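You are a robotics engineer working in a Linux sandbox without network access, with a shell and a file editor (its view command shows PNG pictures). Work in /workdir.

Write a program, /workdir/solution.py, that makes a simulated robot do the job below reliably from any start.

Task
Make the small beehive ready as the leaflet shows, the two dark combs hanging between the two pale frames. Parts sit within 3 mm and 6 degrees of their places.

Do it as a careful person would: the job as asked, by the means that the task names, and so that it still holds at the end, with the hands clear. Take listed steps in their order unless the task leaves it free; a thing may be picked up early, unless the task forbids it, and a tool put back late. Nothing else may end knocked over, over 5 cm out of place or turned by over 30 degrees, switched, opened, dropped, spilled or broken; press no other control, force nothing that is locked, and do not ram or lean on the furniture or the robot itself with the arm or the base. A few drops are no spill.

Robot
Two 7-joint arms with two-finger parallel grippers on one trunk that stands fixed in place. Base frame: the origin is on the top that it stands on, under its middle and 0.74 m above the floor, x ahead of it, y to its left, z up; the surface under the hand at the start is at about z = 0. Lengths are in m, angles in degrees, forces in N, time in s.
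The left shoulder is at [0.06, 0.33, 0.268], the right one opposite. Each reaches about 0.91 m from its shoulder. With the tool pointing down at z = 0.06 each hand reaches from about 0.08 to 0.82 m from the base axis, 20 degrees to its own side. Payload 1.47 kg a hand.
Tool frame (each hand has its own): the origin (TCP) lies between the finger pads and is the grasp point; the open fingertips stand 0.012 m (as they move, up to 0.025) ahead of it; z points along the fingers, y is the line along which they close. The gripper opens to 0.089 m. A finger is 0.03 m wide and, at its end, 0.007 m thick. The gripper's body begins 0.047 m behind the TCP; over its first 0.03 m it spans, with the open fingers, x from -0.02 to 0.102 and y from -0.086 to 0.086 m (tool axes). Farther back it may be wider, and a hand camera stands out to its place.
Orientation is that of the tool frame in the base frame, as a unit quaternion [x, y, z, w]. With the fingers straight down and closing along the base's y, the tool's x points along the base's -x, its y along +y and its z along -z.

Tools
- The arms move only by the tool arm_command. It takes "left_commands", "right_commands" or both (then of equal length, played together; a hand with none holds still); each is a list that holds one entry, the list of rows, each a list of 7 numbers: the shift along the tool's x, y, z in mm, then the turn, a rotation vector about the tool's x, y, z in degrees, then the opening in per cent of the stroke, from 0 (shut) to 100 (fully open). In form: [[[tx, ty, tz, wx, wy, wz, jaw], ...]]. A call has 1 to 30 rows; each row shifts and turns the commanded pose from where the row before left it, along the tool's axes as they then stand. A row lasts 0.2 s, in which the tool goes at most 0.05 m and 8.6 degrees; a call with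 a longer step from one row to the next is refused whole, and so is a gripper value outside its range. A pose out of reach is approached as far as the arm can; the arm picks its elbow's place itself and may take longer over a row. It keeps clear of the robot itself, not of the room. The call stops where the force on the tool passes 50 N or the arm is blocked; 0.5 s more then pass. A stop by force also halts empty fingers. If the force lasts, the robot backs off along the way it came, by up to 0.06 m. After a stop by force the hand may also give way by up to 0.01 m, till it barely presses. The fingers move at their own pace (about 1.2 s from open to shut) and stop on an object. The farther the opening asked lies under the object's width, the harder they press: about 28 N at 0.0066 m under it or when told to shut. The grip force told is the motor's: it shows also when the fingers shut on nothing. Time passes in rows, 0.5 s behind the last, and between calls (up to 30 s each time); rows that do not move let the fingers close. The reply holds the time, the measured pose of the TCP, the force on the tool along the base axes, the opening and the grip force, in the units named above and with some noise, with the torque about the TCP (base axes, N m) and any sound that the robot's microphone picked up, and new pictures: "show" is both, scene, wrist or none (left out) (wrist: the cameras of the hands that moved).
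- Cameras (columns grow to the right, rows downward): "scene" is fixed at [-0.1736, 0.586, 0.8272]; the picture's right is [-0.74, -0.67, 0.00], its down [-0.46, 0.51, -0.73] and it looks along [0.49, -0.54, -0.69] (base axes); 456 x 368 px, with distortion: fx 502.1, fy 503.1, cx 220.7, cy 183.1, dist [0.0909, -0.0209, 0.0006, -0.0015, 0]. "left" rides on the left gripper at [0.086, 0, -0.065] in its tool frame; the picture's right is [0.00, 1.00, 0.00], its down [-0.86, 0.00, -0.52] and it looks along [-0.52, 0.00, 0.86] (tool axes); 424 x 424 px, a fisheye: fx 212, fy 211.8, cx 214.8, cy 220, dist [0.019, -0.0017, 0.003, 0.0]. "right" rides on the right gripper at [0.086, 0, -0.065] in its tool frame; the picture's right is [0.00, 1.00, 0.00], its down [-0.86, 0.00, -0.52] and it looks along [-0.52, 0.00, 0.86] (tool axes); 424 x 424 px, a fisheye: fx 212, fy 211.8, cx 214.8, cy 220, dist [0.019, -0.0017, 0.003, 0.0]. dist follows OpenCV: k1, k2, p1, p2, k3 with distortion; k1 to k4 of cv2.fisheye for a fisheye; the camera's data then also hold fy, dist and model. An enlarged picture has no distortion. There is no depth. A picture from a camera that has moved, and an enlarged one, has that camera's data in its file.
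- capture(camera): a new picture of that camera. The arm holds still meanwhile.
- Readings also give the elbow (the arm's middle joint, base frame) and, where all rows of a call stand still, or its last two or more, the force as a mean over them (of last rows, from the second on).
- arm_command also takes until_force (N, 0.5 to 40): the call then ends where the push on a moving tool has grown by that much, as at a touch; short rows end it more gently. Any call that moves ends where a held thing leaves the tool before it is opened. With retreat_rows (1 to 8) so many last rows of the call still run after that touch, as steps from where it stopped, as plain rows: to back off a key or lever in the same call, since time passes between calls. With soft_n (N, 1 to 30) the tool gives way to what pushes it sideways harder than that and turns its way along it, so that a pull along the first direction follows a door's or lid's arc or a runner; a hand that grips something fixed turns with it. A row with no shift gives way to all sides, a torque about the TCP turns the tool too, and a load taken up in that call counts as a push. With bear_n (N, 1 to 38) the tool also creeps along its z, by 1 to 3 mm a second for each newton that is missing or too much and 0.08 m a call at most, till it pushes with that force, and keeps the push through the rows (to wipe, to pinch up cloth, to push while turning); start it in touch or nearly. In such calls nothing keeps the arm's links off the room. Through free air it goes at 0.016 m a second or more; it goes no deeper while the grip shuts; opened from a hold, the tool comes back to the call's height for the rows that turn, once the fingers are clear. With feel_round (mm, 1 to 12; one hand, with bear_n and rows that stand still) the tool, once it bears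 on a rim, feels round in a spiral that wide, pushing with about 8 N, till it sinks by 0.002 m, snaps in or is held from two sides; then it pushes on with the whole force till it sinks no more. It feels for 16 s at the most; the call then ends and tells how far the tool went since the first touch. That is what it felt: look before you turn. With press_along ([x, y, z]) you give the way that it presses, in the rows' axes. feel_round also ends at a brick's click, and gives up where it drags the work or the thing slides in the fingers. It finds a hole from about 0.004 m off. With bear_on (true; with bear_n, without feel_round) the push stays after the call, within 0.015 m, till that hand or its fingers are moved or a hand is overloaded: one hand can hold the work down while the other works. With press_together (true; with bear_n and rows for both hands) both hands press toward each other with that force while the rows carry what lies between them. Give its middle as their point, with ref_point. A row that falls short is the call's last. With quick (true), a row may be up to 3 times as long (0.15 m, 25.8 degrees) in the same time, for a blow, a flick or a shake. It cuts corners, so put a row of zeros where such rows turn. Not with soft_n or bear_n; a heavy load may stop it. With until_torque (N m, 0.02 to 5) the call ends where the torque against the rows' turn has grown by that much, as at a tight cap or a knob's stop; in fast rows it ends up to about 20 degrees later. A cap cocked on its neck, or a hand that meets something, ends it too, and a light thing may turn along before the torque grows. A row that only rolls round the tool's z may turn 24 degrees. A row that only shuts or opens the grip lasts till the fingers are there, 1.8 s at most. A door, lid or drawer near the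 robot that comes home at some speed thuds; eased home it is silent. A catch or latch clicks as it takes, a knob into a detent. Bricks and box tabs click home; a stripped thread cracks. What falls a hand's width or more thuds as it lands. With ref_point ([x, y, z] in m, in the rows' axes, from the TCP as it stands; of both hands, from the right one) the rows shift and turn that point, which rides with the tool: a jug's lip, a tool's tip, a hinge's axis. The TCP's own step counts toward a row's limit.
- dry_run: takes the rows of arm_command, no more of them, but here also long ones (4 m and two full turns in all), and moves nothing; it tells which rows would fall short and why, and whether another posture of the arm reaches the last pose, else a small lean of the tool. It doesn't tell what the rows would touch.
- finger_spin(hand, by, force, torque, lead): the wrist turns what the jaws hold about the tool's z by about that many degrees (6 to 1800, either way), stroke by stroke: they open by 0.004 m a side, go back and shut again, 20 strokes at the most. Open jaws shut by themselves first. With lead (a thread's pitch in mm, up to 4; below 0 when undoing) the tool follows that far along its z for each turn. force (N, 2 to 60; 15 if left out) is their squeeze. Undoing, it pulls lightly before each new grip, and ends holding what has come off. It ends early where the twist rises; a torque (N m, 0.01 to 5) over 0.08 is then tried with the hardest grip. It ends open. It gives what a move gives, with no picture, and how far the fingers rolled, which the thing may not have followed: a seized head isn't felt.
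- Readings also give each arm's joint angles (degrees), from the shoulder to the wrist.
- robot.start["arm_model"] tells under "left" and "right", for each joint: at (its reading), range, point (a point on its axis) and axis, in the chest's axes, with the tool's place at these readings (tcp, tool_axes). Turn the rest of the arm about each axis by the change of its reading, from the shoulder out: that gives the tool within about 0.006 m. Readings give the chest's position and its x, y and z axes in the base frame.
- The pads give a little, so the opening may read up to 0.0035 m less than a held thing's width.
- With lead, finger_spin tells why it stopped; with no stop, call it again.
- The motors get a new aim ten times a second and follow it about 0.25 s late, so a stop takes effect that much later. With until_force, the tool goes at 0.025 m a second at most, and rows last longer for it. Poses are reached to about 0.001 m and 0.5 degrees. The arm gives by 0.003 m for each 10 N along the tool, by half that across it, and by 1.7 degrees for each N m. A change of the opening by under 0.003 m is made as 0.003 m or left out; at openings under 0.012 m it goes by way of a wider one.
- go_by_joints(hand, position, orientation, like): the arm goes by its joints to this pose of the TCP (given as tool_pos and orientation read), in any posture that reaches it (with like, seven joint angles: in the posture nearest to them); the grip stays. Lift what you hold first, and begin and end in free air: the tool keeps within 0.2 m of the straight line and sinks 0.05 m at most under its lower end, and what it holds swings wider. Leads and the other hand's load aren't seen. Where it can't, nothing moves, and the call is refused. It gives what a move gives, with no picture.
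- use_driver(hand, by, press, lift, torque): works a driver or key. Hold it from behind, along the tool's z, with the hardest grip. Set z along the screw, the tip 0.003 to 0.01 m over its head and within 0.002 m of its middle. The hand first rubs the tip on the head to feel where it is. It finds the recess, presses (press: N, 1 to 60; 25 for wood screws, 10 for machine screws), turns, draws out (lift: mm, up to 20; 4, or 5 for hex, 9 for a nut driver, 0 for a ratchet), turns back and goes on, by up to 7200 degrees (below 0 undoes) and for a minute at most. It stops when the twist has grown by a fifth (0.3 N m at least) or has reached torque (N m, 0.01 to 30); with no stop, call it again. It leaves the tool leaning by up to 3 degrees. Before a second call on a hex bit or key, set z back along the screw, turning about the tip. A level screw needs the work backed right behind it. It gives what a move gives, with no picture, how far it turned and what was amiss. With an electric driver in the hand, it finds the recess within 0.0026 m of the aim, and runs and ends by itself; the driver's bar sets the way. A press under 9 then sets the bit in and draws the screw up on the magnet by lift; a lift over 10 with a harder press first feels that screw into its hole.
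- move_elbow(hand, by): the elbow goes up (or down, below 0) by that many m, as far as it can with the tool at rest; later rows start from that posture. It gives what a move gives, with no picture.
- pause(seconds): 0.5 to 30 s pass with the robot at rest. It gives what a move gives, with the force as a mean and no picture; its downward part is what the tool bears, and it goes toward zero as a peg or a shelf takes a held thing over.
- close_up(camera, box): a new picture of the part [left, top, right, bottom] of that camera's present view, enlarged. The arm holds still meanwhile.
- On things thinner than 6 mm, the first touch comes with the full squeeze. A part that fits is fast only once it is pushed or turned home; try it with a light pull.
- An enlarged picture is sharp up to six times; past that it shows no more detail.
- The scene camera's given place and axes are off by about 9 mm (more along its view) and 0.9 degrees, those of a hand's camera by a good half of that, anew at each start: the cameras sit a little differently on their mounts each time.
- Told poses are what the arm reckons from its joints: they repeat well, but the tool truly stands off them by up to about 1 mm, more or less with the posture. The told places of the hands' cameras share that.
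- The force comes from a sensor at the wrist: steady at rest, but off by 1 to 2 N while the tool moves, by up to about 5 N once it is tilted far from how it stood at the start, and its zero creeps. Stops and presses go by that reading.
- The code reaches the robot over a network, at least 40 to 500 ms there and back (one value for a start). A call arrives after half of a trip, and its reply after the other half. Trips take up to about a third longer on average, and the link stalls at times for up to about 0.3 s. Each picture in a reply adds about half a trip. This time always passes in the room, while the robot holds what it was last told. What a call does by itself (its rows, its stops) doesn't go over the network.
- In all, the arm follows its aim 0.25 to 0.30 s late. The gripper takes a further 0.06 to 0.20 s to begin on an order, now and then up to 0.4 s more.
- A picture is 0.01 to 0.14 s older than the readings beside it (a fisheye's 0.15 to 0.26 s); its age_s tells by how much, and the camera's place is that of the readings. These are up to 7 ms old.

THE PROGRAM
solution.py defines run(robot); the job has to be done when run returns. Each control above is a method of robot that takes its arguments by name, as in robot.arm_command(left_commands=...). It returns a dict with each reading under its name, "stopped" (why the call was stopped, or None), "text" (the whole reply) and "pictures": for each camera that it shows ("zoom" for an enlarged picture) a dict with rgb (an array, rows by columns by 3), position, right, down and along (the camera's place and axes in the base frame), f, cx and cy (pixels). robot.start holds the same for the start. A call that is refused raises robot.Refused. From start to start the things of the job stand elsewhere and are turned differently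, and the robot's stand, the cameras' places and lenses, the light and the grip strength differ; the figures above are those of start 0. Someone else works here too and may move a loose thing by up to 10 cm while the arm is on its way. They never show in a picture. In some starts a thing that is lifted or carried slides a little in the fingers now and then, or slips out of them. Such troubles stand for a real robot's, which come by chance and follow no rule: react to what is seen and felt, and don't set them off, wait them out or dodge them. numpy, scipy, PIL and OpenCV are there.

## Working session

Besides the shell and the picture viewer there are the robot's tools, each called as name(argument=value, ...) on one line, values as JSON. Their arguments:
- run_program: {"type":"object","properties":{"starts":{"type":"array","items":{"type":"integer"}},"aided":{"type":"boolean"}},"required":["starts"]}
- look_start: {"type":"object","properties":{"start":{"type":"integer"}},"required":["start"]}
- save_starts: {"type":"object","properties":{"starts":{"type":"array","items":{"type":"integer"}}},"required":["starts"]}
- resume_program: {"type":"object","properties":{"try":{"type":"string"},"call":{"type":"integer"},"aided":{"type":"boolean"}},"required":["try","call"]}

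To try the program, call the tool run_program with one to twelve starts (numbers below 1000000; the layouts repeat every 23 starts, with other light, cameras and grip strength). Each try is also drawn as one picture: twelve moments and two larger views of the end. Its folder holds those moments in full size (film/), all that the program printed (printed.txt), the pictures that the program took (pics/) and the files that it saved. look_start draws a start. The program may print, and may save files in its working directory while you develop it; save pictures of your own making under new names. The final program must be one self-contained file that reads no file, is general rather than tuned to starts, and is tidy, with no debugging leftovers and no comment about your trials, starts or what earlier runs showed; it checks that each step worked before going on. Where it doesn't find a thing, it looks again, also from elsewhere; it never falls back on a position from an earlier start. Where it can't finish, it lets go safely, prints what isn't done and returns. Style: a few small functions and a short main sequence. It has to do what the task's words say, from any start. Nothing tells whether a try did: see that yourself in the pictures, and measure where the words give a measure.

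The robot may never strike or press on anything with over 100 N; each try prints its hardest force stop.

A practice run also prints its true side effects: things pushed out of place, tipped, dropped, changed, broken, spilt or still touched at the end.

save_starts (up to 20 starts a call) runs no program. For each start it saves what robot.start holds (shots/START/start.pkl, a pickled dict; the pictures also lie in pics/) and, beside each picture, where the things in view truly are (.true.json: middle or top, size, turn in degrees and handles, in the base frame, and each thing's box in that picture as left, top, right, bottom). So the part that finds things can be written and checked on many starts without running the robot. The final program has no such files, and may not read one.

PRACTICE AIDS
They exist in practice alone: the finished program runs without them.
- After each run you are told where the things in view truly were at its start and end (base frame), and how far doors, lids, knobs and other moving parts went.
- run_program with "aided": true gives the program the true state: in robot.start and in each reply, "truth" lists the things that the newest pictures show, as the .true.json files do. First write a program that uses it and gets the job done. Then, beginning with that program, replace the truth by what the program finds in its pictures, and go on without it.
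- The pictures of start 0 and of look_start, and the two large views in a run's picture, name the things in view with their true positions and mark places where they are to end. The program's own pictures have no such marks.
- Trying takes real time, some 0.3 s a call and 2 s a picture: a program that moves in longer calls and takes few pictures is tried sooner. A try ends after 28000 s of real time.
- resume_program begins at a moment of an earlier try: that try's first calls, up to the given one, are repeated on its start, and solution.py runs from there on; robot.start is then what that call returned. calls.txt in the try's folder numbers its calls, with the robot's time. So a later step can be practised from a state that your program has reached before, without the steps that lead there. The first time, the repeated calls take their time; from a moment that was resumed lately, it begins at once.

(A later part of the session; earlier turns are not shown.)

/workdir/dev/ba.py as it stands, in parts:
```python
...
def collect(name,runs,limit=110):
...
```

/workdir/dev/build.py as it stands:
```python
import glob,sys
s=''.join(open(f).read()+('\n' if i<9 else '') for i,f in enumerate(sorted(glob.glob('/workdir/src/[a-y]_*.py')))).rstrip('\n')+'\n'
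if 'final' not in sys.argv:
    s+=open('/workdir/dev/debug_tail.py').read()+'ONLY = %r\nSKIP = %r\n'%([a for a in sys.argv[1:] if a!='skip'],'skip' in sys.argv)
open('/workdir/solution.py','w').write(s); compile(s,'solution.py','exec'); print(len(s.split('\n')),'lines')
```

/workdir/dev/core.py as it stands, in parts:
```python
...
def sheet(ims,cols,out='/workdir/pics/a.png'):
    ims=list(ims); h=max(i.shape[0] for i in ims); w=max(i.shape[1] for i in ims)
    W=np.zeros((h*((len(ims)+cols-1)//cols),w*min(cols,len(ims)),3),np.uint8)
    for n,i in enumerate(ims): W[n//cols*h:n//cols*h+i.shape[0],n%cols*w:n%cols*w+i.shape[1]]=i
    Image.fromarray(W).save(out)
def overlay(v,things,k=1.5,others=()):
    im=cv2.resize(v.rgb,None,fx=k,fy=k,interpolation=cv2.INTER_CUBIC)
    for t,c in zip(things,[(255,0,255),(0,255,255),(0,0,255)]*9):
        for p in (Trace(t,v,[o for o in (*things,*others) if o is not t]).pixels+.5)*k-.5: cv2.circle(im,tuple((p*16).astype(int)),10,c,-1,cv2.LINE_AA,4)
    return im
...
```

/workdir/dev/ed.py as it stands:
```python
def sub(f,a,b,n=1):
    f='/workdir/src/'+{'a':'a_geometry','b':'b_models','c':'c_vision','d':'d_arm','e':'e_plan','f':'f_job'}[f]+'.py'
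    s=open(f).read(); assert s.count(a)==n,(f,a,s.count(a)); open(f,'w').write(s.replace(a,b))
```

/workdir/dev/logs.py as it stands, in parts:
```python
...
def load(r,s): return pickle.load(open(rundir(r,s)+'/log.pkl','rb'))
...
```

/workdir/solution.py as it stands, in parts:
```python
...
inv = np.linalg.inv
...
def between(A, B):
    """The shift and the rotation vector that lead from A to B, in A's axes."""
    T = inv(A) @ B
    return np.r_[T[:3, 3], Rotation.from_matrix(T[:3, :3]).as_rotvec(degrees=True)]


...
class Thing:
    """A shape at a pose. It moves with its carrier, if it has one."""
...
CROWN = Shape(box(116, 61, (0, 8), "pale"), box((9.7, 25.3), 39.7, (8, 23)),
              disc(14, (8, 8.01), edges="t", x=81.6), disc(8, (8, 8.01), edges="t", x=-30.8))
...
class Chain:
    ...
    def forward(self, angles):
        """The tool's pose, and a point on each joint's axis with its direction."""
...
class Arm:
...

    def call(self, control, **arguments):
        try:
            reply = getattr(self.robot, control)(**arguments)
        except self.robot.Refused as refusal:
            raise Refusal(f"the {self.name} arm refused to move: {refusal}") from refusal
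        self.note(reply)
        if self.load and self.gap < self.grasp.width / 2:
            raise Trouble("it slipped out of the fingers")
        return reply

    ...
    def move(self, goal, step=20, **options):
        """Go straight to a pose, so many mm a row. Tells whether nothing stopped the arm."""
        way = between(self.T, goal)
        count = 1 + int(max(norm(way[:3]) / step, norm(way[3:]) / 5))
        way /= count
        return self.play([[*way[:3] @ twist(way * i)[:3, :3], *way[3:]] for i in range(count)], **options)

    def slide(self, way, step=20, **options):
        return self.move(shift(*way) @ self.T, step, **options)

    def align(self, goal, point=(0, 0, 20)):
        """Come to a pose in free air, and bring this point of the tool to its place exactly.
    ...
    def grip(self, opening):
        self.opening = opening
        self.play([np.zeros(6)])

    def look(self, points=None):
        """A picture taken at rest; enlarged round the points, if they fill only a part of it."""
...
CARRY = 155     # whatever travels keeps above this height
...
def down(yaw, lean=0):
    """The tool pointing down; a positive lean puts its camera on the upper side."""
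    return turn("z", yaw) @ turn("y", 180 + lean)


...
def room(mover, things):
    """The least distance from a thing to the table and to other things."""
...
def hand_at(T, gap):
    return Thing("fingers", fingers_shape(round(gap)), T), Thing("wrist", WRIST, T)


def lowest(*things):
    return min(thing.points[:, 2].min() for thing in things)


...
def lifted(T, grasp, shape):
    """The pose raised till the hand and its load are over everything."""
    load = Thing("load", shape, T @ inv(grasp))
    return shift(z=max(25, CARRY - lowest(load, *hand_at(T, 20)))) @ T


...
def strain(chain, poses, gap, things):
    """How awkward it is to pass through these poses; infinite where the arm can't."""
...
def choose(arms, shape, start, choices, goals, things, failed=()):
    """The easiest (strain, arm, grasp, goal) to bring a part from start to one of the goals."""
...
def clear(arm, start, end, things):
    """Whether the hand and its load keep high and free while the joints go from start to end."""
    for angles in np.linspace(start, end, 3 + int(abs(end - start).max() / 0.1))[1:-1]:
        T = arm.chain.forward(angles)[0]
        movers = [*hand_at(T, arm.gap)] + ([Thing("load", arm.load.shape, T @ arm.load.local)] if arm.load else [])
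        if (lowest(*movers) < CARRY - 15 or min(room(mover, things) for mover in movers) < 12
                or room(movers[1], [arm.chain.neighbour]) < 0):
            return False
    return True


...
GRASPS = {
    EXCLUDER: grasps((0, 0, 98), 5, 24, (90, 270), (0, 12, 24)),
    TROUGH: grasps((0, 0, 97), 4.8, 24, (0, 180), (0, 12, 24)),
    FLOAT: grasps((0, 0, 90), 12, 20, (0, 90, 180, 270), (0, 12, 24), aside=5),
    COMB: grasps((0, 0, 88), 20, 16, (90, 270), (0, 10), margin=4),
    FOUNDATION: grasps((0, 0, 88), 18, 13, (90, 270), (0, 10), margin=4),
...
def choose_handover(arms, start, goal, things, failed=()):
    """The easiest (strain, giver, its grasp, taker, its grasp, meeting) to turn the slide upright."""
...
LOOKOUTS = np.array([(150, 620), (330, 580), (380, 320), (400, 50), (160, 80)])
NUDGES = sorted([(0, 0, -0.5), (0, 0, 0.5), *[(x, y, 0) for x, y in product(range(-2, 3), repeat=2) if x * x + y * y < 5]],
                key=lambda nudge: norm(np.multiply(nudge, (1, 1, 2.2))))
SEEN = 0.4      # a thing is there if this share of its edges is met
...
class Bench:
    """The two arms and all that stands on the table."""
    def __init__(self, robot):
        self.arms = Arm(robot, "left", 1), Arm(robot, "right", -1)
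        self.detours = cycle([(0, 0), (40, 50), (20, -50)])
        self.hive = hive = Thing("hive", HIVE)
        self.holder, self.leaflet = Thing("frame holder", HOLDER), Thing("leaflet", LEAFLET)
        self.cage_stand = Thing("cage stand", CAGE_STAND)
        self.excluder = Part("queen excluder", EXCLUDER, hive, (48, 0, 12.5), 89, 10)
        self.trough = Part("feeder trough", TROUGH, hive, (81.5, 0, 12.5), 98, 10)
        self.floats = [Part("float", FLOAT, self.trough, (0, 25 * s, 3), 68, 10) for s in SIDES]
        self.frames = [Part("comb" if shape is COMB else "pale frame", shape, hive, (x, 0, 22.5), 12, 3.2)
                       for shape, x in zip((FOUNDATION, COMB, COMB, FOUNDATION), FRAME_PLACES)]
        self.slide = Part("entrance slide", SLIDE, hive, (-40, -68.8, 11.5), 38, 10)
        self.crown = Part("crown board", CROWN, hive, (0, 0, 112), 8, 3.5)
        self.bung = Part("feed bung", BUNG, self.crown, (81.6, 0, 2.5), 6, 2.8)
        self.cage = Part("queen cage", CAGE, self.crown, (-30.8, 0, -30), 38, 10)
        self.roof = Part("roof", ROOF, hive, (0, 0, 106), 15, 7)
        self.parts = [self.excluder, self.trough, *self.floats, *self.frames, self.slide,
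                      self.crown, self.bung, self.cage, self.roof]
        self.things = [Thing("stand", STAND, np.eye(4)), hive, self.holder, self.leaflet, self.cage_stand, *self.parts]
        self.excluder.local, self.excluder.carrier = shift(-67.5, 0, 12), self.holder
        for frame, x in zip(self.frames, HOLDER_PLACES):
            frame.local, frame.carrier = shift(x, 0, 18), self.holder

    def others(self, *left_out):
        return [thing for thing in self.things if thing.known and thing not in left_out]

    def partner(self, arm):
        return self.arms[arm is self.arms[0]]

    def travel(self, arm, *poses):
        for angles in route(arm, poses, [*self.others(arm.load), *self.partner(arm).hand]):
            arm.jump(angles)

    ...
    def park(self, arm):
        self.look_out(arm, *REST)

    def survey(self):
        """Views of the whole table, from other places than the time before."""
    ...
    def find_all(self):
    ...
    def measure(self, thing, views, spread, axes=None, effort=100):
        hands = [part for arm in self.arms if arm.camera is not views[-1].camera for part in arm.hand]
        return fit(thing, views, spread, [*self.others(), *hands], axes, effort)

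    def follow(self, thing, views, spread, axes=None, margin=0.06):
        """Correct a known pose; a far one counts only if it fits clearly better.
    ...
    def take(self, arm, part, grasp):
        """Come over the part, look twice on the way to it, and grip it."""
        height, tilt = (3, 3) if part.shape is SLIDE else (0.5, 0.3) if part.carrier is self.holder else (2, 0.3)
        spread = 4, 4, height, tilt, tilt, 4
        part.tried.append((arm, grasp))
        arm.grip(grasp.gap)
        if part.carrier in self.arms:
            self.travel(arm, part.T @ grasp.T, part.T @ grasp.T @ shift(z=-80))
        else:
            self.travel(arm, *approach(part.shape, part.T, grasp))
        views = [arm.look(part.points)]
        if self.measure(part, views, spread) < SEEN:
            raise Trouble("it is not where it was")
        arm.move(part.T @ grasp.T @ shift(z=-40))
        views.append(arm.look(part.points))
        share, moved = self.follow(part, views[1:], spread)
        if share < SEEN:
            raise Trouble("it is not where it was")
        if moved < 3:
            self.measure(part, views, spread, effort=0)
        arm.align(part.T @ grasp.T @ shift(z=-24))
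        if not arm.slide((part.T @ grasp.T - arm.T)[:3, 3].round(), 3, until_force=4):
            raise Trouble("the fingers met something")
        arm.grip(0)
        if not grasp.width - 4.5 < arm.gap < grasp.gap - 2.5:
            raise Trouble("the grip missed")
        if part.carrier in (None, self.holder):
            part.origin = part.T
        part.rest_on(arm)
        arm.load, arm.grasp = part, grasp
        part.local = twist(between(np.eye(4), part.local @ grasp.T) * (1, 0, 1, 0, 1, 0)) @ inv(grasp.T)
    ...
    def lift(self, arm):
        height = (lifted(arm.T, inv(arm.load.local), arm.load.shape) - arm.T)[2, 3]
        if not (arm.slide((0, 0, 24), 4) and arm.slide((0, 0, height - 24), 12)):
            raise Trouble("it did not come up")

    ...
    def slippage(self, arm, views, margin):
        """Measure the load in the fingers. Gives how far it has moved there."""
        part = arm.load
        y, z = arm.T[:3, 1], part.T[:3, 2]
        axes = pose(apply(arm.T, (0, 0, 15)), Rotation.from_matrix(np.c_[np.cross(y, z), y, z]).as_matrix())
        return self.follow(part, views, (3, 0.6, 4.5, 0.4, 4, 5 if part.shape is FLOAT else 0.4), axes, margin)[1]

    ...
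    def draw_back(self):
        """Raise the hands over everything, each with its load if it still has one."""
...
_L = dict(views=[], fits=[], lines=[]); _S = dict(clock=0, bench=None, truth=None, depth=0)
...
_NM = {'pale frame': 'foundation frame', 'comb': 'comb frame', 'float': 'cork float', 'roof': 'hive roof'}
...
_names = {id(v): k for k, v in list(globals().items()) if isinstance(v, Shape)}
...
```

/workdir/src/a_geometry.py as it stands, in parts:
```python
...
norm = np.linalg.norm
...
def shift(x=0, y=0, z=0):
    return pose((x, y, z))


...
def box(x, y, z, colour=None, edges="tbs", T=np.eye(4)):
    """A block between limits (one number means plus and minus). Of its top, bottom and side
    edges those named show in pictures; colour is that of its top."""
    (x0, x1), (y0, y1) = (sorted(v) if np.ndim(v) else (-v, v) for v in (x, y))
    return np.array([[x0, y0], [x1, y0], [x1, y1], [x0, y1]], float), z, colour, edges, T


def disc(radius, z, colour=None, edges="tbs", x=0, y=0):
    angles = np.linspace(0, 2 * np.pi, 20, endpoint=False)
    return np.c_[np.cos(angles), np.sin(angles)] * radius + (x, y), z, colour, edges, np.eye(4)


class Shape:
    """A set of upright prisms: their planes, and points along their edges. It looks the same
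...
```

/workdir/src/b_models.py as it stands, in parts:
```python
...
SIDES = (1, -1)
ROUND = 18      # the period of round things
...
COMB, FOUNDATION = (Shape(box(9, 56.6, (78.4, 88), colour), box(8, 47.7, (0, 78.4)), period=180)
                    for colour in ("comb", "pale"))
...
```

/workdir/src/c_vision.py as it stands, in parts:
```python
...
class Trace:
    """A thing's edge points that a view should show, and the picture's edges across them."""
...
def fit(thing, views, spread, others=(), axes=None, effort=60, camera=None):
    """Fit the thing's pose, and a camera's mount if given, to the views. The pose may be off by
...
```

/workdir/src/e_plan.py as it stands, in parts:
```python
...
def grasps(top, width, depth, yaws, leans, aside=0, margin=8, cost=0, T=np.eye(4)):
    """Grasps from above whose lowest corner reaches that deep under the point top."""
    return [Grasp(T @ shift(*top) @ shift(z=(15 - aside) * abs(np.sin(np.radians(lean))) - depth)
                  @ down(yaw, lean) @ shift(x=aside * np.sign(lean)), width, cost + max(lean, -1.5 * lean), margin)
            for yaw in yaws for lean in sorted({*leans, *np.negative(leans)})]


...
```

View /workdir/pics/a.png

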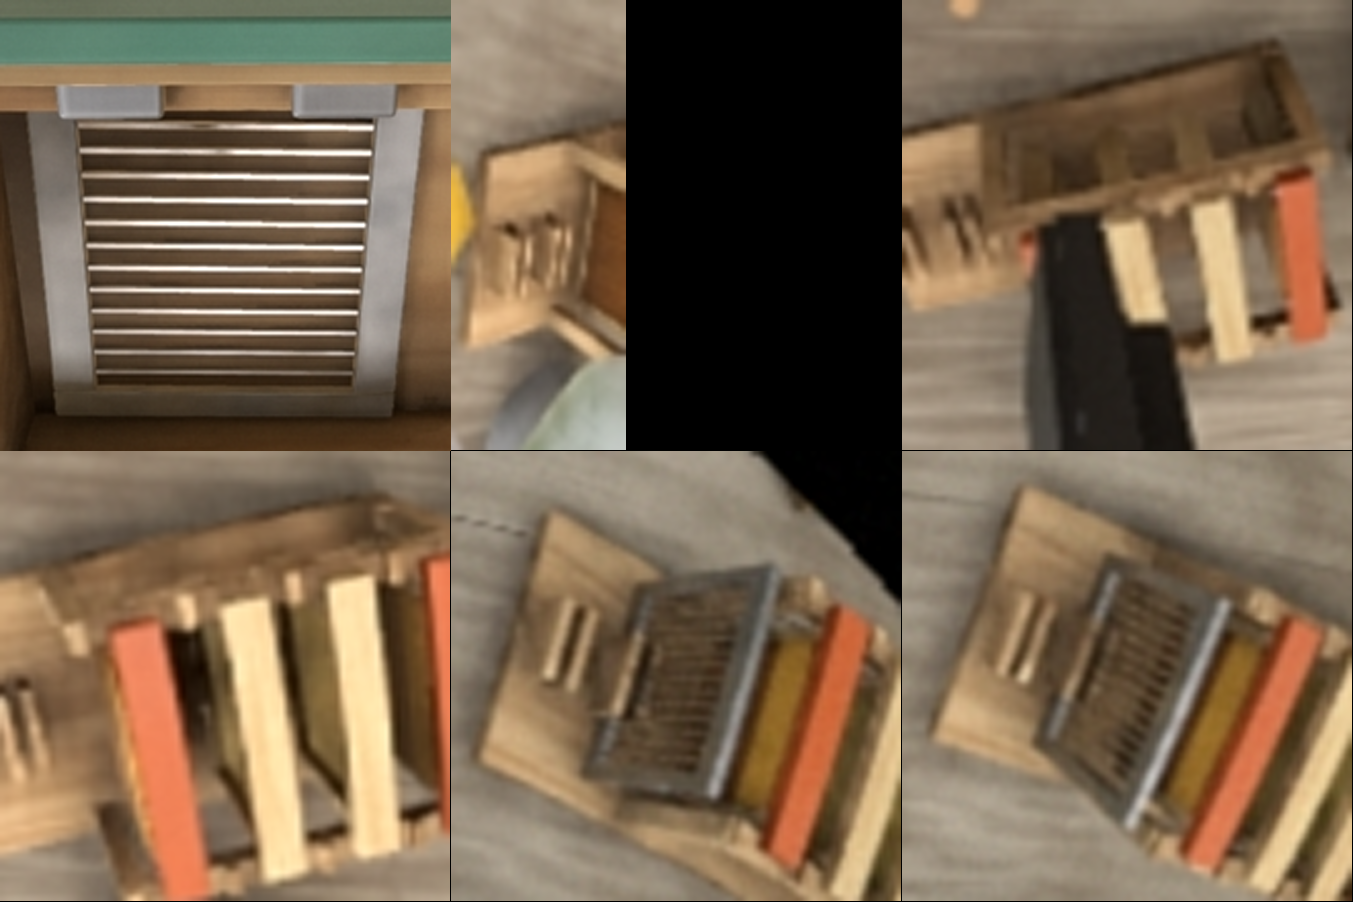

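```bash
cd /workdir/dev; export OMP_NUM_THREADS=1; cat > /tmp/e4.py <<'EOF'
from ed import sub
sub('b','''COMB, FOUNDATION = (Shape(box(9, 56.6, (78.4, 88), colour), box(8, 47.7, (0, 78.4)), period=180)''','''COMB, FOUNDATION = (Shape(box(8.9, 56.6, (78.7, 88), colour), box(7.8, 48, (0, 78.7)), period=180)''')
sub('b','''EXCLUDER = Shape(box(2.5, 43.7, (0, 98), "metal", "t"), *[box(2.5, (s * 44.2, s * 51), (0, 98)) for s in SIDES], period=180)''',
'''EXCLUDER = Shape(box(2.4, 43.3, (0, 98.3), "metal", "t"),
                 *[box(2.4, (s * 43.8, s * 51), (0, 98.3)) for s in SIDES], period=180)''')
sub('b','''        box((s * 21.1, s * 23.4), 50, (0, 69.5)),
        box(21.1, (s * 47.7, s * 50), (0, 69.5), edges="t"))],
    box(20.5, 2.4, (2, 97)),''','''        box((s * 20.7, s * 23.4), 50, (0, 69.7)),
        box(20.7, (s * 47.3, s * 50), (0, 69.7), edges="t"))],
    box(20.4, 2.4, (2, 96.6)),''')
sub('b','''FLOAT = Shape(box(18.9, 18.9, (0, 9.8), "cork"), disc(6.1, (9.8, 89)), disc(5, (89, 90), "cork", "t"), period=90)''',
'''FLOAT = Shape(box(18.9, 18.9, (0, 10.3), "cork"), disc(6, (10.3, 89.5)), disc(5, (89.5, 90.5), "cork", "t"),
              period=90)''')
sub('b','''box(25, (-3.6, 0), (0, 60)), box(6.9, (-18, -3.6), (38.5, 58.5)),
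              *[box((x - 1.3, x + 1.3), (-3.61, -3.6), (5, 23.5)) for x in np.arange(-2.5, 3) * 5.7],''',
'''box(24.95, (-3.45, 0), (0, 59.9)), box(6.8, (-17.7, -3.45), (38.6, 58.8)),
              *[box((x - 1.25, x + 1.25), (-3.46, -3.45), (5.2, 23.6)) for x in np.arange(-2.5, 3) * 5.65],''')
sub('b','''box(116, 61, (0, 8), "pale"), box((9.7, 25.3), 39.7, (8, 23)),
              disc(14, (8, 8.01), edges="t", x=81.6), disc(8, (8, 8.01), edges="t", x=-30.8))''',
'''box(116, 61, (0, 6.65), "pale"), box((9.2, 24.4), 39.6, (6.65, 22.2)),
              disc(14.3, (6.65, 6.66), edges="t", x=81.6), disc(7.9, (6.65, 6.66), edges="t", x=-31.2))''')
sub('b','''BUNG = Shape(disc(12.8, (0, 5.5)), disc(18.2, (5.5, 17.7)), disc(16.3, (17.7, 19.8), "cork", "t"), density=1, period=ROUND)
CAGE = Shape(disc(7, (0, 39.5)), disc(12, (39.5, 52)), disc(10, (52, 54), "yellow", "t"), density=1, period=ROUND)
ROOF = Shape(box(135, 80, (35, 37), "metal"), box(133, 78, (0, 35)), box(59, 9.5, (37, 57), "red"),
             period=180)''','''BUNG = Shape(disc(12.1, (0, 6.4)), disc(18.2, (6.4, 18.5)), disc(16.2, (18.5, 20.5), "cork", "t"),
             density=1, period=ROUND)
CAGE = Shape(disc(6.8, (0, 39.7)), disc(12.1, (39.7, 51.9)), disc(10.1, (51.9, 54), "yellow", "t"),
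             density=1, period=ROUND)
ROOF = Shape(box(134.4, 79, (35, 38.3), "metal"), box(133, 78, (0, 35)), box(58.4, 9.5, (38.3, 56.3), "red"),
             period=180)''')
sub('f','''CROWN, hive, (0, 0, 112), 8, 3.5)''','''CROWN, hive, (0, 0, 112.3), 8, 3.5)''')
sub('f','''(81.6, 0, 2.5), 6, 2.8)''','''(81.6, 0, 0.3), 6.5, 2.8)''')
sub('f','''(-30.8, 0, -30), 38, 10)''','''(-31.2, 0, -33), 40, 10)''')
sub('e','grasps((17.5, 0, 23), 16, 13,','grasps((16.8, 0, 22.5), 15.5, 13,')
sub('e','grasps((0, 0, 20), 36, 12.5,','grasps((0, 0, 20.5), 36, 12,')
EOF
PYTHONPATH=. python3 /tmp/e4.py; cat > t_held.py <<'EOF'
from ba import *
rng=np.random.default_rng(0)
for name in sys.argv[1:]:
  name=next(n for n in M if name in n); C=collect(name,[25,27],300); out=[]
  for th,V,O,axes,spread,kind,c,R,T in C:
    if kind!='held': continue
    T0=shift(*(c-th.middle))@T; row=[]
    for k in range(2):
      S0=shift(*R@(rng.uniform(-2.5,2.5),0,rng.uniform(-1,1)))@T0
      for w,e in ((np.minimum(spread,.6),25),(spread,100)):
        th.T=S0; fit(th,V,w,O,axes,e); q=fit(th,V,spread,O,axes,0); row+=[norm(((c-th.middle)@R)[[0,2]]),q]
    out+=[row[:4],row[4:]]
  a=np.array(out); print(name,len(a))
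  for m in (1,.13,.06,.03,0,-1): e=np.where(a[:,3]-m>a[:,1],a[:,2],a[:,0]); print('  margin',m,'rms %.2f'%np.sqrt((e**2).mean()),'>2mm',(e>2).sum(),'max %.1f'%e.max(),flush=True)
EOF
(timeout 570 python3 t_held.py pale slide > /tmp/ba1.txt 2>&1 &) ; timeout 570 python3 t_held.py excluder comb crown; cat /tmp/ba1.txt
```

```text
queen excluder 60
  margin 1 rms 1.24 >2mm 5 max 3.5
  margin 0.13 rms 1.44 >2mm 7 max 3.8
  margin 0.06 rms 1.64 >2mm 8 max 6.2
  margin 0.03 rms 1.81 >2mm 11 max 6.2
  margin 0 rms 2.11 >2mm 18 max 6.2
  margin -1 rms 2.33 >2mm 22 max 6.2
comb 104
  margin 1 rms 1.15 >2mm 7 max 3.1
  margin 0.13 rms 1.19 >2mm 6 max 3.4
  margin 0.06 rms 1.05 >2mm 2 max 3.4
  margin 0.03 rms 1.09 >2mm 2 max 3.4
  margin 0 rms 1.10 >2mm 2 max 3.4
  margin -1 rms 1.12 >2mm 2 max 3.4
crown board 60
  margin 1 rms 1.07 >2mm 0 max 1.9
  margin 0.13 rms 1.07 >2mm 0 max 1.9
  margin 0.06 rms 1.07 >2mm 0 max 1.9
  margin 0.03 rms 1.07 >2mm 0 max 1.9
  margin 0 rms 1.08 >2mm 0 max 1.9
  margin -1 rms 1.08 >2mm 0 max 1.9
pale frame 114
  margin 1 rms 1.09 >2mm 7 max 3.3
  margin 0.13 rms 1.06 >2mm 5 max 2.7
  margin 0.06 rms 1.03 >2mm 4 max 2.7
  margin 0.03 rms 1.01 >2mm 3 max 2.7
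  margin 0 rms 1.05 >2mm 3 max 2.7
  margin -1 rms 1.17 >2mm 4 max 5.6
entrance slide 98
  margin 1 rms 0.94 >2mm 0 max 1.7
  margin 0.13 rms 0.94 >2mm 0 max 1.7
  margin 0.06 rms 0.94 >2mm 0 max 1.7
  margin 0.03 rms 0.94 >2mm 0 max 1.7
  margin 0 rms 0.95 >2mm 0 max 1.7
  margin -1 rms 0.98 >2mm 0 max 1.7
```

```bash
cd /workdir/dev; export OMP_NUM_THREADS=1; python3 - <<'EOF'
from ba import *
C=[c for c in collect('queen excluder',[27],300) if c[5]=='held']; ims=[]
for th,V,O,axes,spread,kind,c,R,T in C[::3][:5]:
    v=V[0]; th.T=shift(*(c-th.middle))@T; fit(th,V,np.minimum(spread,(.1,.6,.1,.4,.1,.4)),O,axes,0)
    k=4; px=Trace(th,v,O).pixels; x=int(px[:,0].mean()); y0=max(0,int(px[:,1].min())-12); y1=int(px[:,1].max())+12
    a=cv2.resize(v.rgb,None,fx=k,fy=k,interpolation=cv2.INTER_CUBIC); b=overlay(v,[th],k,O)
    ims+= [i[y0*k:y1*k,(x-17)*k:(x+17)*k] for i in (a,b)]
sheet(ims,10)
EOF
```

```text
(no output)
```

View /workdir/pics/a.png

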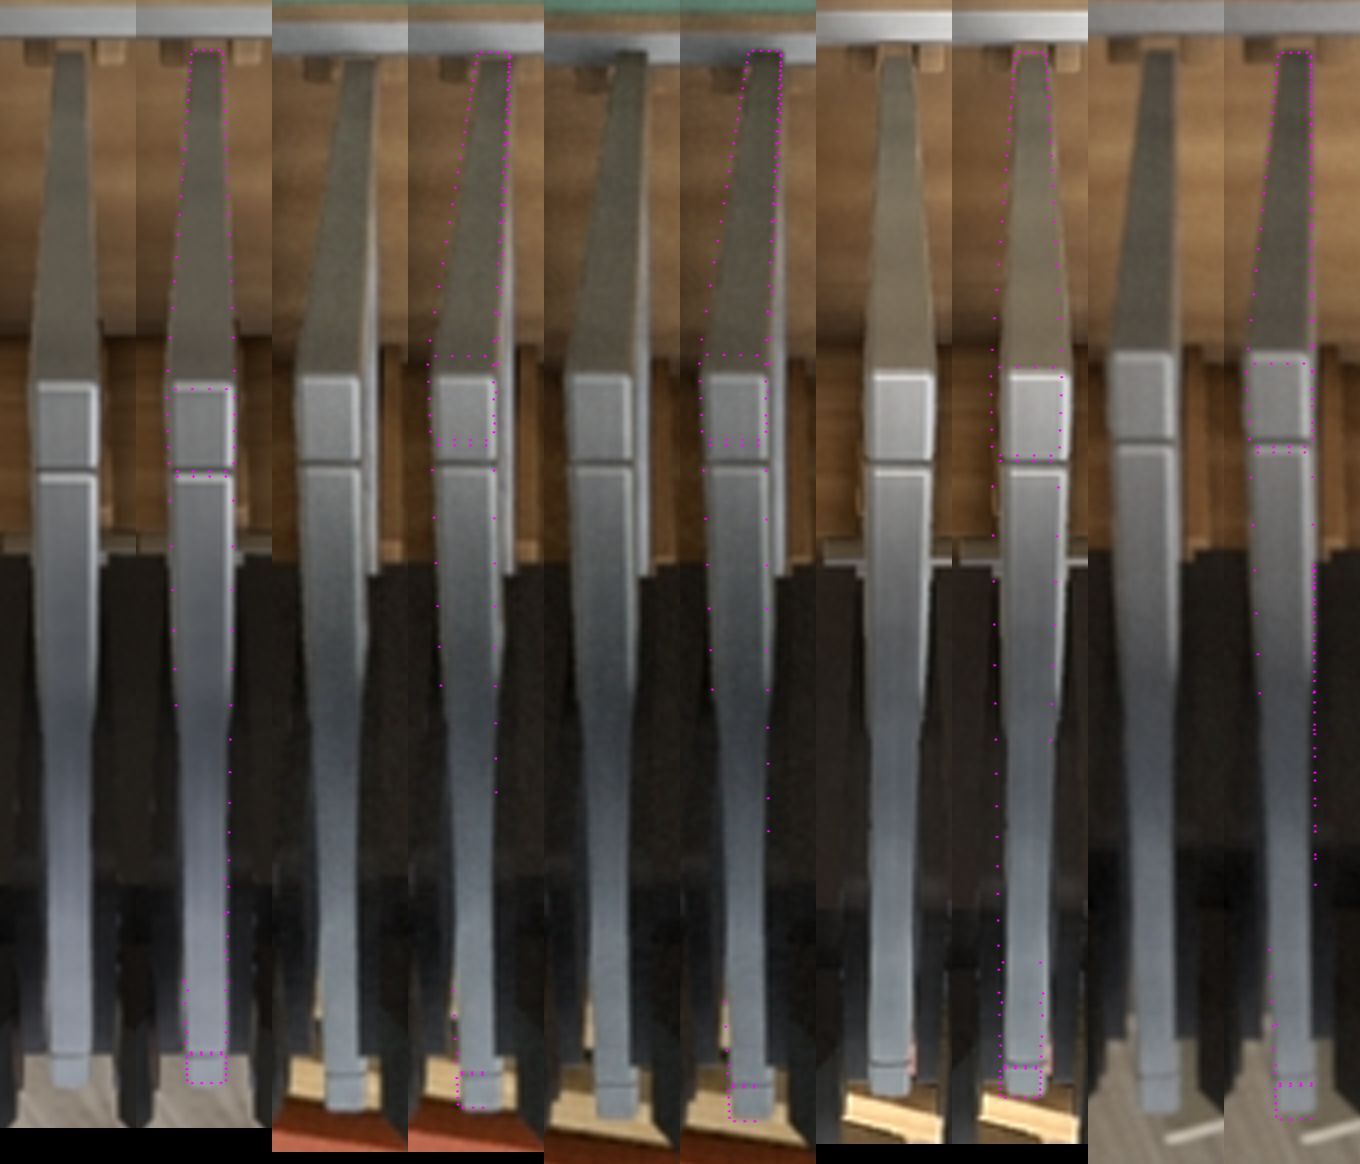

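```bash
cd /workdir/dev; export OMP_NUM_THREADS=1; awk '/===== entrance/,/TROUBLE/' ../runs/027_start45/log.txt | sed 's/  */ /g; s/\[ /[/g; s/ \]/]/g' | grep -v '\*' | cut -c1-130 | tail -20; ./lg 27 45 526 536 | head -12; echo; awk '/===== roof/,/TROUBLE/' ../runs/027_start25/log.txt | sed 's/  */ /g; s/\[ /[/g; s/ \]/]/g' | cut -c1-130 | tail -12;  echo; awk '/===== entrance/,/TROUBLE/' ../runs/027_start26/log.txt | sed 's/  */ /g; s/\[ /[/g; s/ \]/]/g' | grep -v '\*' | cut -c1-130 | tail -9
```

```text
 495.7 ===== entrance slide [152.9 266.3 3.1 91.2 0. 71.]
 503.2 l ar 1 [321.2 285. 213.3 2.4 -0.5 180.] gap 70.3 F [-0.6 -0.5 0.2] 
 505.5 l go 0 [480.2 262.8 365.5 -80.7 1.5 -110.6] gap 70.3 F [-3. -2.9 0.8] [-20 -47 21 157 -74 -2 -2] 
 505.5 TROUBLE the left arm refused to move: it found no way there; nothing moved
 527.4 l ar 7 [190.7 266.2 143. -164.8 -0.3 -179.8] gap 49.7 F [-0.3 -0.4 -0.4] 
 528.2 l ar 2 [190.7 266.2 142.9 -164.8 -0.3 -179.8] gap 49.7 F [-0.2 -0.4 -0.4] 
 528.2 TROUBLE the left arm has no free way
 529.0 l ar 7 [190.7 266.2 142.9 -164.8 -0.3 -179.8] gap 49.7 F [-0.3 -0.4 -0.3] 
 529.8 l ar 2 [190.7 266.2 142.9 -164.8 -0.3 -179.8] gap 49.7 F [-0.2 -0.3 -0.4] 
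 529.8 TROUBLE the left arm has no free way
 530.6 l ar 7 [190.7 266.2 142.9 -164.8 -0.3 -179.8] gap 49.7 F [-0.1 -0.4 -0.4] 
 531.3 l ar 2 [190.7 266.2 142.9 -164.8 -0.3 -179.8] gap 49.7 F [-0.3 -0.4 -0.3] 
 531.3 TROUBLE the left arm has no free way
 532.2 l ar 7 [190.7 266.2 142.9 -164.8 -0.3 -179.8] gap 49.7 F [-0.1 -0.5 -0.3] 
 532.9 l ar 2 [190.7 266.2 142.9 -164.8 -0.3 -179.8] gap 49.7 F [-0.1 -0.5 -0.3] 
 532.9 TROUBLE the left arm has no free way

 839.2 r ar 1 [344.7 -253.5 226.7 -14.7 -0.9 -179.3] gap 27.6 F [-0.3 -0.3 -0.2] 
 842.0 r go 0 [433.1 -654.5 179.7 -111.3 -0.1 -179.8] gap 27.6 F [-0.1 -0.5 -0.1] [-42 7 1 116 0 56 71] 
 843.1 fit#482* roof [111] share 0.86 d [-0.2 1.1 0.4 0.5 0. -0.3] at [432.3 -653.6 -0.8 68.2 -0.5 0.2] 
 845.0 r ar 4 [431.8 -654.6 104.3 -111.8 0.5 179.8] gap 27.6 F [-0.2 -0.4 -0.2] 
 846.1 fit#483* roof [112] share 0.83 d [0. -0.4 0.6 0.1 0.1 -0.] at [432.3 -654. -0.2 68.2 -0.5 0.3] 
 846.1 fit#484 roof [112] share 0.84 d [0. 0. 0.2 0. 0. -0.] at [432.3 -654. -0. 68.2 -0.5 0.3] 
 846.1 fit#485* roof [112] share 0.84 d [0.1 -0.4 1.1 0.2 0. -0.] at [432.4 -654. 0.3 68.2 -0.6 0.3] 
 846.1 fit#486 roof [112] share 0.83 d [0. 0. 0. 0. -0. -0.] at [432.4 -653.9 0.3 68.2 -0.6 0.3] 
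 846.1 fit#487 roof [111, 112] share 0.80 d [-0. 0.3 -0.2 0. 0. 0.] at [432.3 -653.7 -0.2 68.2 -0.5 0.3] 
 848.2 r ar 1 [432.1 -654.3 89.1 -111.8 0.5 179.8] gap 27.6 F [-0.2 -0.4 0.] 
 849.8 r ar 9 4 [432.4 -654.1 82.3 -111.8 0.6 179.7] gap 27.6 F [-0.2 -0.2 0.6] STOP row 5 (right hand): touch
 849.8 TROUBLE the fingers met something

 551.8 l go 0 [479.4 475.5 375.3 41.4 -0.8 159.5] gap 21.6 F [0. 0.9 0.3] [-23 -12 -6 109 19 78 10] 
 554.3 l go 0 [380.5 69.5 345.8 90.2 35.6 -179.5] gap 21.6 F [0.5 0.8 0.] [22 -26 1 131 37 65 100] 
 557.0 l ar 3 [380.9 42.7 311.8 89.9 35.8 -179.6] gap 21.6 F [0.5 0.8 0.2] 
 558.0 fit#292 entrance slide [77] share 0.74 d [-0. 0.1 0. 0. 0. 0.] at [380.4 -38.4 237.1 180. -0.2 35.6] 
 558.0 fit#294 entrance slide [77] share 0.78 d [0. -0. -0. 0. -0.1 -0.1] at [380.5 -38.1 237.2 -179.5 -0.1 35.6] 
 558.0 fit#295 entrance slide [76, 77] share 0.61 d [0.1 0.1 0.1 0.2 -0.2 -0.] at [380.5 -38.2 237.1 180. -0. 35.4] 
 559.3 l ar 1 [380.5 33.2 300.2 90.2 35.4 179.9] gap 21.6 F [0.3 1.1 0.3] 
 562.2 l ar 9 4 [380.6 19.6 280.1 90.2 35.4 179.9] gap 18.8 F [0.3 0.9 -0.1] STOP row 9 (left hand): touch
 562.2 TROUBLE the fingers met something
```

```bash
cd /workdir/dev; export OMP_NUM_THREADS=1; ./lg 27 45 503 527.5 'xxxx' | grep -v '\*' | head -30; grep -h "^ *49[0-9]\.\|^ *50[0-3]\." ../runs/027_start45/log.txt | grep " go " | cut -c1-150; ./lg 27 26 562.3 700 'fit#|find' | grep -v " go " | head -30
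```

```text
 503.2 l ar 1 [321.2 285. 213.3 2.4 -0.5 180.] gap 70.3 F [-0.6 -0.5 0.2] 
 505.5 l go 0 [480.2 262.8 365.5 -80.7 1.5 -110.6] gap 70.3 F [-3. -2.9 0.8] [-20 -47 21 157 -74 -2 -2] 
 505.5 TROUBLE the left arm refused to move: it found no way there; nothing moved
 507.1 l go 0 [388.6 201.6 248. -127.4 26.3 -137.7] gap 70.3 F [-2.4 -1.6 1.4] [-32 -49 29 158 -112 -34 -9] 
 507.1 TROUBLE the left arm refused to move: it found no way there; nothing moved
 508.3 l go 0 [298.3 224.1 189.5 -151.3 19.6 -161.6] gap 70.3 F [-1.7 -1.3 0.8] [-38 -50 33 158 -131 -50 -11] 
 508.3 TROUBLE the left arm refused to move: it found no way there; nothing moved
 508.3 TROUBLE the left arm refused to move: it found no way there; nothing moved
 510.1 l ar 3 [245.2 245.9 174.8 -159.5 10.8 -171.8] gap 70.3 F [-0.7 -0.7 0.1] 
 510.1 TROUBLE the left arm refused to move: it found no way there; nothing moved
 511.9 l ar 3 [206.9 260.5 174. -162.3 3.7 -177.5] gap 70.3 F [-0.3 -0.6 -0.2] 
 515.0 l ar 6 [190. 266.1 62.7 -165.3 -0.5 179.6] gap 70.3 F [-0.1 -0.9 -0.5] 
 516.1 fit#310 entrance slide [78] share 0.86 d [0. 0. -0. -0.1 -0.1 -0.] at [153.6 266.5 3.1 90. 0.1 71.2] 
 516.1 fit#312 entrance slide [78] share 0.85 d [-0. -0. 0. -0.1 -0. -0.] at [153.6 266.5 3.2 90. 0.1 71.3] 
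 516.1 fit#313 entrance slide [77, 78] share 0.75 d [-0.3 -0.1 0.3 -0.1 0.2 -0.1] at [153.3 266.4 3.5 90. 0.2 71.4] 
 517.2 l ar 1 [191.3 266.7 46.8 -164.8 -0.4 -179.9] gap 70.3 F [0.2 -0.5 0.] 
 519.6 l ar 9 4 [190.5 266.3 23.1 -164.8 -0.3 -179.8] gap 70.3 F [-0.1 -0.3 -0.1] 
 521.3 l ar 1 [190.3 266.4 23.2 -164.8 -0.4 -179.9] gap 49.7 F [-0.3 -0.3 0.2] 
 523.3 l ar 7 [189.8 266.4 46.1 -164.8 -0.3 -179.8] gap 49.7 F [-0.3 -0.7 -0.1] 
 525.7 l ar 12 [190.7 266.8 136.1 -164.8 -0.3 -179.8] gap 49.7 F [-0.2 -0.4 -0.2] 
 525.7 TROUBLE the left arm has no free way
 527.4 l ar 7 [190.7 266.2 143. -164.8 -0.3 -179.8] gap 49.7 F [-0.3 -0.4 -0.4] 
 563.3 l ar 1 [380.6 19.7 280.1 90.2 35.4 179.9] gap 24.4 F [0.3 0.9 0.] 
 566.1 l ar 7 [380.8 53.9 329.5 90.2 35.4 179.9] gap 24.8 F [0.7 0.5 -0.1] 
 567.9 r ar 6 [381.2 -17. 299.7 -90.1 35.5 179.9] gap 49.6 F [-0.1 -0.2 -0.5] 
 568.7 r ar 1 [381. -17.2 300.7 -90.1 35.5 179.9] gap 49.6 F [0. -0.2 -0.7] 
 585.8 r ar 28 4 [460. 35.4 42.9 -177.7 0.2 -180.] gap 49.6 F [-0.1 -0.1 -0.4] 
 590.8 r ar 28 2.5 [460.1 35.8 23.2 -177.7 0.3 -180.] gap 49.6 F [0. -0.4 0.] STOP row 22 (right hand): touch
 592.0 r ar 1 [460.1 35.8 23.1 -177.7 0.2 -180.] gap 59.6 F [-0.1 -0.4 -0.2] 
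 593.5 r ar 4 [460. 35.3 47.4 -177.7 0.3 -180.] gap 59.6 F [0. -0.4 -0.5] 
 595.6 r ar 7 [460.5 35.5 175.9 -177.7 0.3 -180.] gap 59.6 F [0.1 -0.2 -0.4] 
 647.9 l ar 1 [149.9 800.5 399.6 -0.1 -0. 179.8] gap 59.6 F [0. 0.9 -0.3] 
 657.1 l ar 6 [459.2 34.8 64.8 -177.7 0.3 -179.5] gap 59.6 F [0.2 0.8 -0.2] 
 659.3 l ar 1 [461.3 35.1 49. -177.7 -0.1 -179.4] gap 59.6 F [0.2 1. -0.2] 
 660.1 l ar 1 [459.8 36.5 48.8 -177.7 -0.1 -179.4] gap 59.6 F [-0.1 0.8 -0.2] 
 661.1 l ar 1 [461. 35.7 48.8 -177.7 -0.1 -179.4] gap 59.6 F [0.1 0.7 -0.5] 
 663.5 l ar 9 4 [460. 35.8 24.5 -177.7 -0.1 -179.4] gap 59.6 F [0. 0.7 0.1] 
 665.4 l ar 1 [459.9 34.8 25.1 -177.7 -0.1 -179.4] gap 50.0 F [0.1 0.6 0.] 
 667.2 l ar 6 [459.5 35.7 48.5 -177.7 -0.1 -179.4] gap 50.0 F [0.3 0.8 -0.3] 
 670.2 l ar 12 [460.1 35.2 181.8 -177.7 -0.2 -179.8] gap 50.0 F [-0.3 0.9 -0.6] 
 677.1 r ar 1 [150.2 -800.3 400. 0.1 0.1 -180.] gap 19.6 F [-0.2 -0.2 -0.2] 
 684.9 r ar 3 [382.1 -49.5 308.6 -90. 41. 179.7] gap 19.6 F [-0.4 -0.4 -0.1] 
 687.2 r ar 1 [381.1 -38.6 295.7 -90.5 41.4 179.] gap 19.6 F [-0.4 -0.4 -0.3] 
 689.6 r ar 9 4 [381.2 -22.4 277.2 -90.5 41.4 179.] gap 19.6 F [-0.3 -0.5 -0.5] 
 690.8 r ar 1 [380.8 -22.6 277.5 -90.5 41.4 179.] gap 14.0 F [-1.9 -0.6 -0.1] 
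 691.8 l ar 1 [379.6 16.4 275.5 90.1 40.4 -180.] gap 59.6 F [0.7 0.5 -0.4] 
 693.4 l ar 5 [380.2 32.6 293.3 90.1 40.4 -180.] gap 59.6 F [0.6 0.5 -0.7] 
 694.8 l ar 4 [379.9 71. 339.6 90.1 40.3 179.9] gap 59.6 F [0.8 0.6 -0.4] 
```

```bash
cd /workdir/dev; export OMP_NUM_THREADS=1; cat > /tmp/e5.py <<'EOF'
from ed import sub
sub('e','''    for angles in np.linspace(start, end, 3 + int(abs(end - start).max() / 0.1))[1:-1]:
        T = arm.chain.forward(angles)[0]
        movers = [*hand_at(T, arm.gap)] + ([Thing("load", arm.load.shape, T @ arm.load.local)] if arm.load else [])
        if (lowest(*movers) < CARRY - 15 or min(room(mover, things) for mover in movers) < 12
                or room(movers[1], [arm.chain.neighbour]) < 0):
''','''    floor = min(CARRY, lowest(*arm.movers(arm.T))) - 15
    for angles in np.linspace(start, end, 3 + int(abs(end - start).max() / 0.1))[1:-1]:
        movers = arm.movers(arm.chain.forward(angles)[0])
        if (lowest(*movers) < floor or min(room(mover, things) for mover in movers) < 12
                or room(movers[1], [arm.chain.neighbour]) < 0):
''')
sub('d','''    def call(self, control, **arguments):''','''    def movers(self, T):
        """The fingers, the wrist and the load, with the tool at T."""
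        return [*hand_at(T, self.gap), *([Thing("load", self.load.shape, T @ self.load.local)] if self.load else [])]

    def call(self, control, **arguments):''')
sub('f','''        views = [arm.look(part.points)]
        if self.measure(part, views, spread) < SEEN:''','''        if part is self.excluder:
            arm.move(arm.T @ shift(y=60))     # edge-on it shows too little
        views = [arm.look(part.points)]
        if self.measure(part, views, spread) < SEEN:''')
sub('f','''            self.measure(part, views, spread, effort=0)
        arm.align(part.T @ grasp.T @ shift(z=-24))
        if not arm.slide((part.T @ grasp.T - arm.T)[:3, 3].round(), 3, until_force=4):
            raise''','''            self.follow(part, views, spread)
        goal = part.T @ grasp.T
        arm.align(goal @ shift(z=-24))
        if not arm.slide((goal - arm.T)[:3, 3].round(), 3, until_force=4) and between(arm.T, goal)[2] > 2.5:
            raise''')
sub('f','(3, 0.6, 4.5, 0.4, 4, 5 if','(1.6, 0.6, 4.5, 0.4, 4, 5 if')
sub('f','''NUDGES = sorted([(0, 0, -0.5), (0, 0, 0.5), *[(x, y, 0) for x, y in product(range(-2, 3), repeat=2) if x * x + y * y < 5]],
                key=lambda nudge: norm(np.multiply(nudge, (1, 1, 2.2))))''','''NUDGES = sorted([(0, 0, -0.5), (0, 0, 0.5), (0, -3.5, 0), (0, 3.5, 0),
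                 *[(x, y, 0) for x, y in product(range(-2, 3), repeat=2) if x * x + y * y < 5]],
                key=lambda nudge: norm(np.multiply(nudge, (1, 1, 2.2))))''')
sub('f','(-40, -68.8, 11.5)','(-40, -68.6, 11.5)')
EOF
PYTHONPATH=. python3 /tmp/e5.py
cat > drop_tail.py <<'EOF'

# ================================================================ data: let parts fall and look at them
_L['drops'] = []
def _drop(bench, part, rng):
    if part is bench.slide:
        _, arm, grasp, *_ = choose_handover(bench.arms, part.T, part.base.T @ part.places[0], bench.others(part))
    else:
        goals = [shift(z=part.fall) @ part.base.T @ p for p in part.places]
        _, arm, grasp, _ = choose(bench.arms, part.shape, part.T, GRASPS[part.shape], goals, bench.others(part))
    if arm is None: return
    bench.park(bench.partner(arm)); bench.take(arm, part, grasp)
    height = (lifted(arm.T, inv(part.local), part.shape) - arm.T)[2, 3]
    a = arm.T
    if rng.random() < 0.5:
        arm.slide((0, 0, 24), 4); arm.slide((0, 0, rng.uniform(0.5, 1) * height - 24), 12); way = np.array([0, 0, 12.])
    else:
        bench.lift(arm); way = (bench.hive.middle - part.middle) * (1, 1, 0)
        arm.slide(way * rng.uniform(0, 0.8), 30); way = way / norm(way) * 25
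    at = part.middle; arm.load = None; arm.opening = min(89, grasp.width + 12)
    arm.slide(way * 3, norm(way) + 1); arm.grip(89); part.carrier = part.local = None
    arm.slide((0, 0, 30))
    n0 = len(_L['views']); bench.survey(); n1 = len(_L['views'])
    tr = [t for v in _L['views'][n0:n1] for t in v['truth'] or [] if t['name'] == _NM.get(part.name, part.name)]
    near = at + way * 1.5
    if tr:
        known = [o.middle for o in bench.others() if o.name == part.name]
        tr = [t for t in tr if all(norm(np.multiply(t['centre'], 1000) - k) > 6 for k in known)]
    t = min(tr, key=lambda t: norm((np.multiply(t['centre'], 1000) - near)[:2])) if tr else None
    if t:
        c = np.multiply(t['centre'], 1000) + rng.uniform(-20, 20, 3)
        bearing = np.degrees(np.arctan2(*(c - arm.chain.shoulder)[1::-1]))
        for yaw, height in ((80, 270), (180, 210), (280, 270)):
            goal = shift(*c[:2], height) @ down(bearing + yaw) @ shift(x=-20)
            if strain(arm.chain, [goal], arm.gap, bench.others()) < np.inf:
                with suppress(Trouble):
                    bench.travel(arm, goal); arm.look(c + np.array(list(product((-90, 90), repeat=3))))
    _L['drops'].append(dict(name=part.name, shape=_names[id(part.shape)], at=at, way=way, survey=list(range(n0, n1)), close=list(range(n1, len(_L['views']))), truth=t, arm=arm.name,
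        mounts={a.name: a.camera.mount for a in bench.arms}, tables={a.name: a.camera.table for a in bench.arms}, others=[(o.name, _names.get(id(o.shape)), o.T) for o in bench.others()]))
    print(part.name, t and (t['centre'], t['tilt']))
def _run(robot):
    bench = Bench(robot); bench.find_all()
    rng = np.random.default_rng(int(abs(bench.hive.T[0, 3]) * 1000))
    for part in (bench.roof, bench.crown, bench.cage, bench.bung, bench.slide, bench.floats[0], bench.trough, bench.excluder, bench.frames[rng.integers(1, 3)], bench.frames[3 * rng.integers(0, 2)]):
        if part.shape in (ROOF, CROWN) and rng.random() < 0.6: continue
        try: _drop(bench, part, rng)
        except Trouble as trouble:
            print(part.name, trouble); bench.draw_back()
EOF
python3 build.py; cat drop_tail.py >> ../solution.py; python3 -c "compile(open('../solution.py').read(),'s','exec')"
```

```text
1466 lines
```

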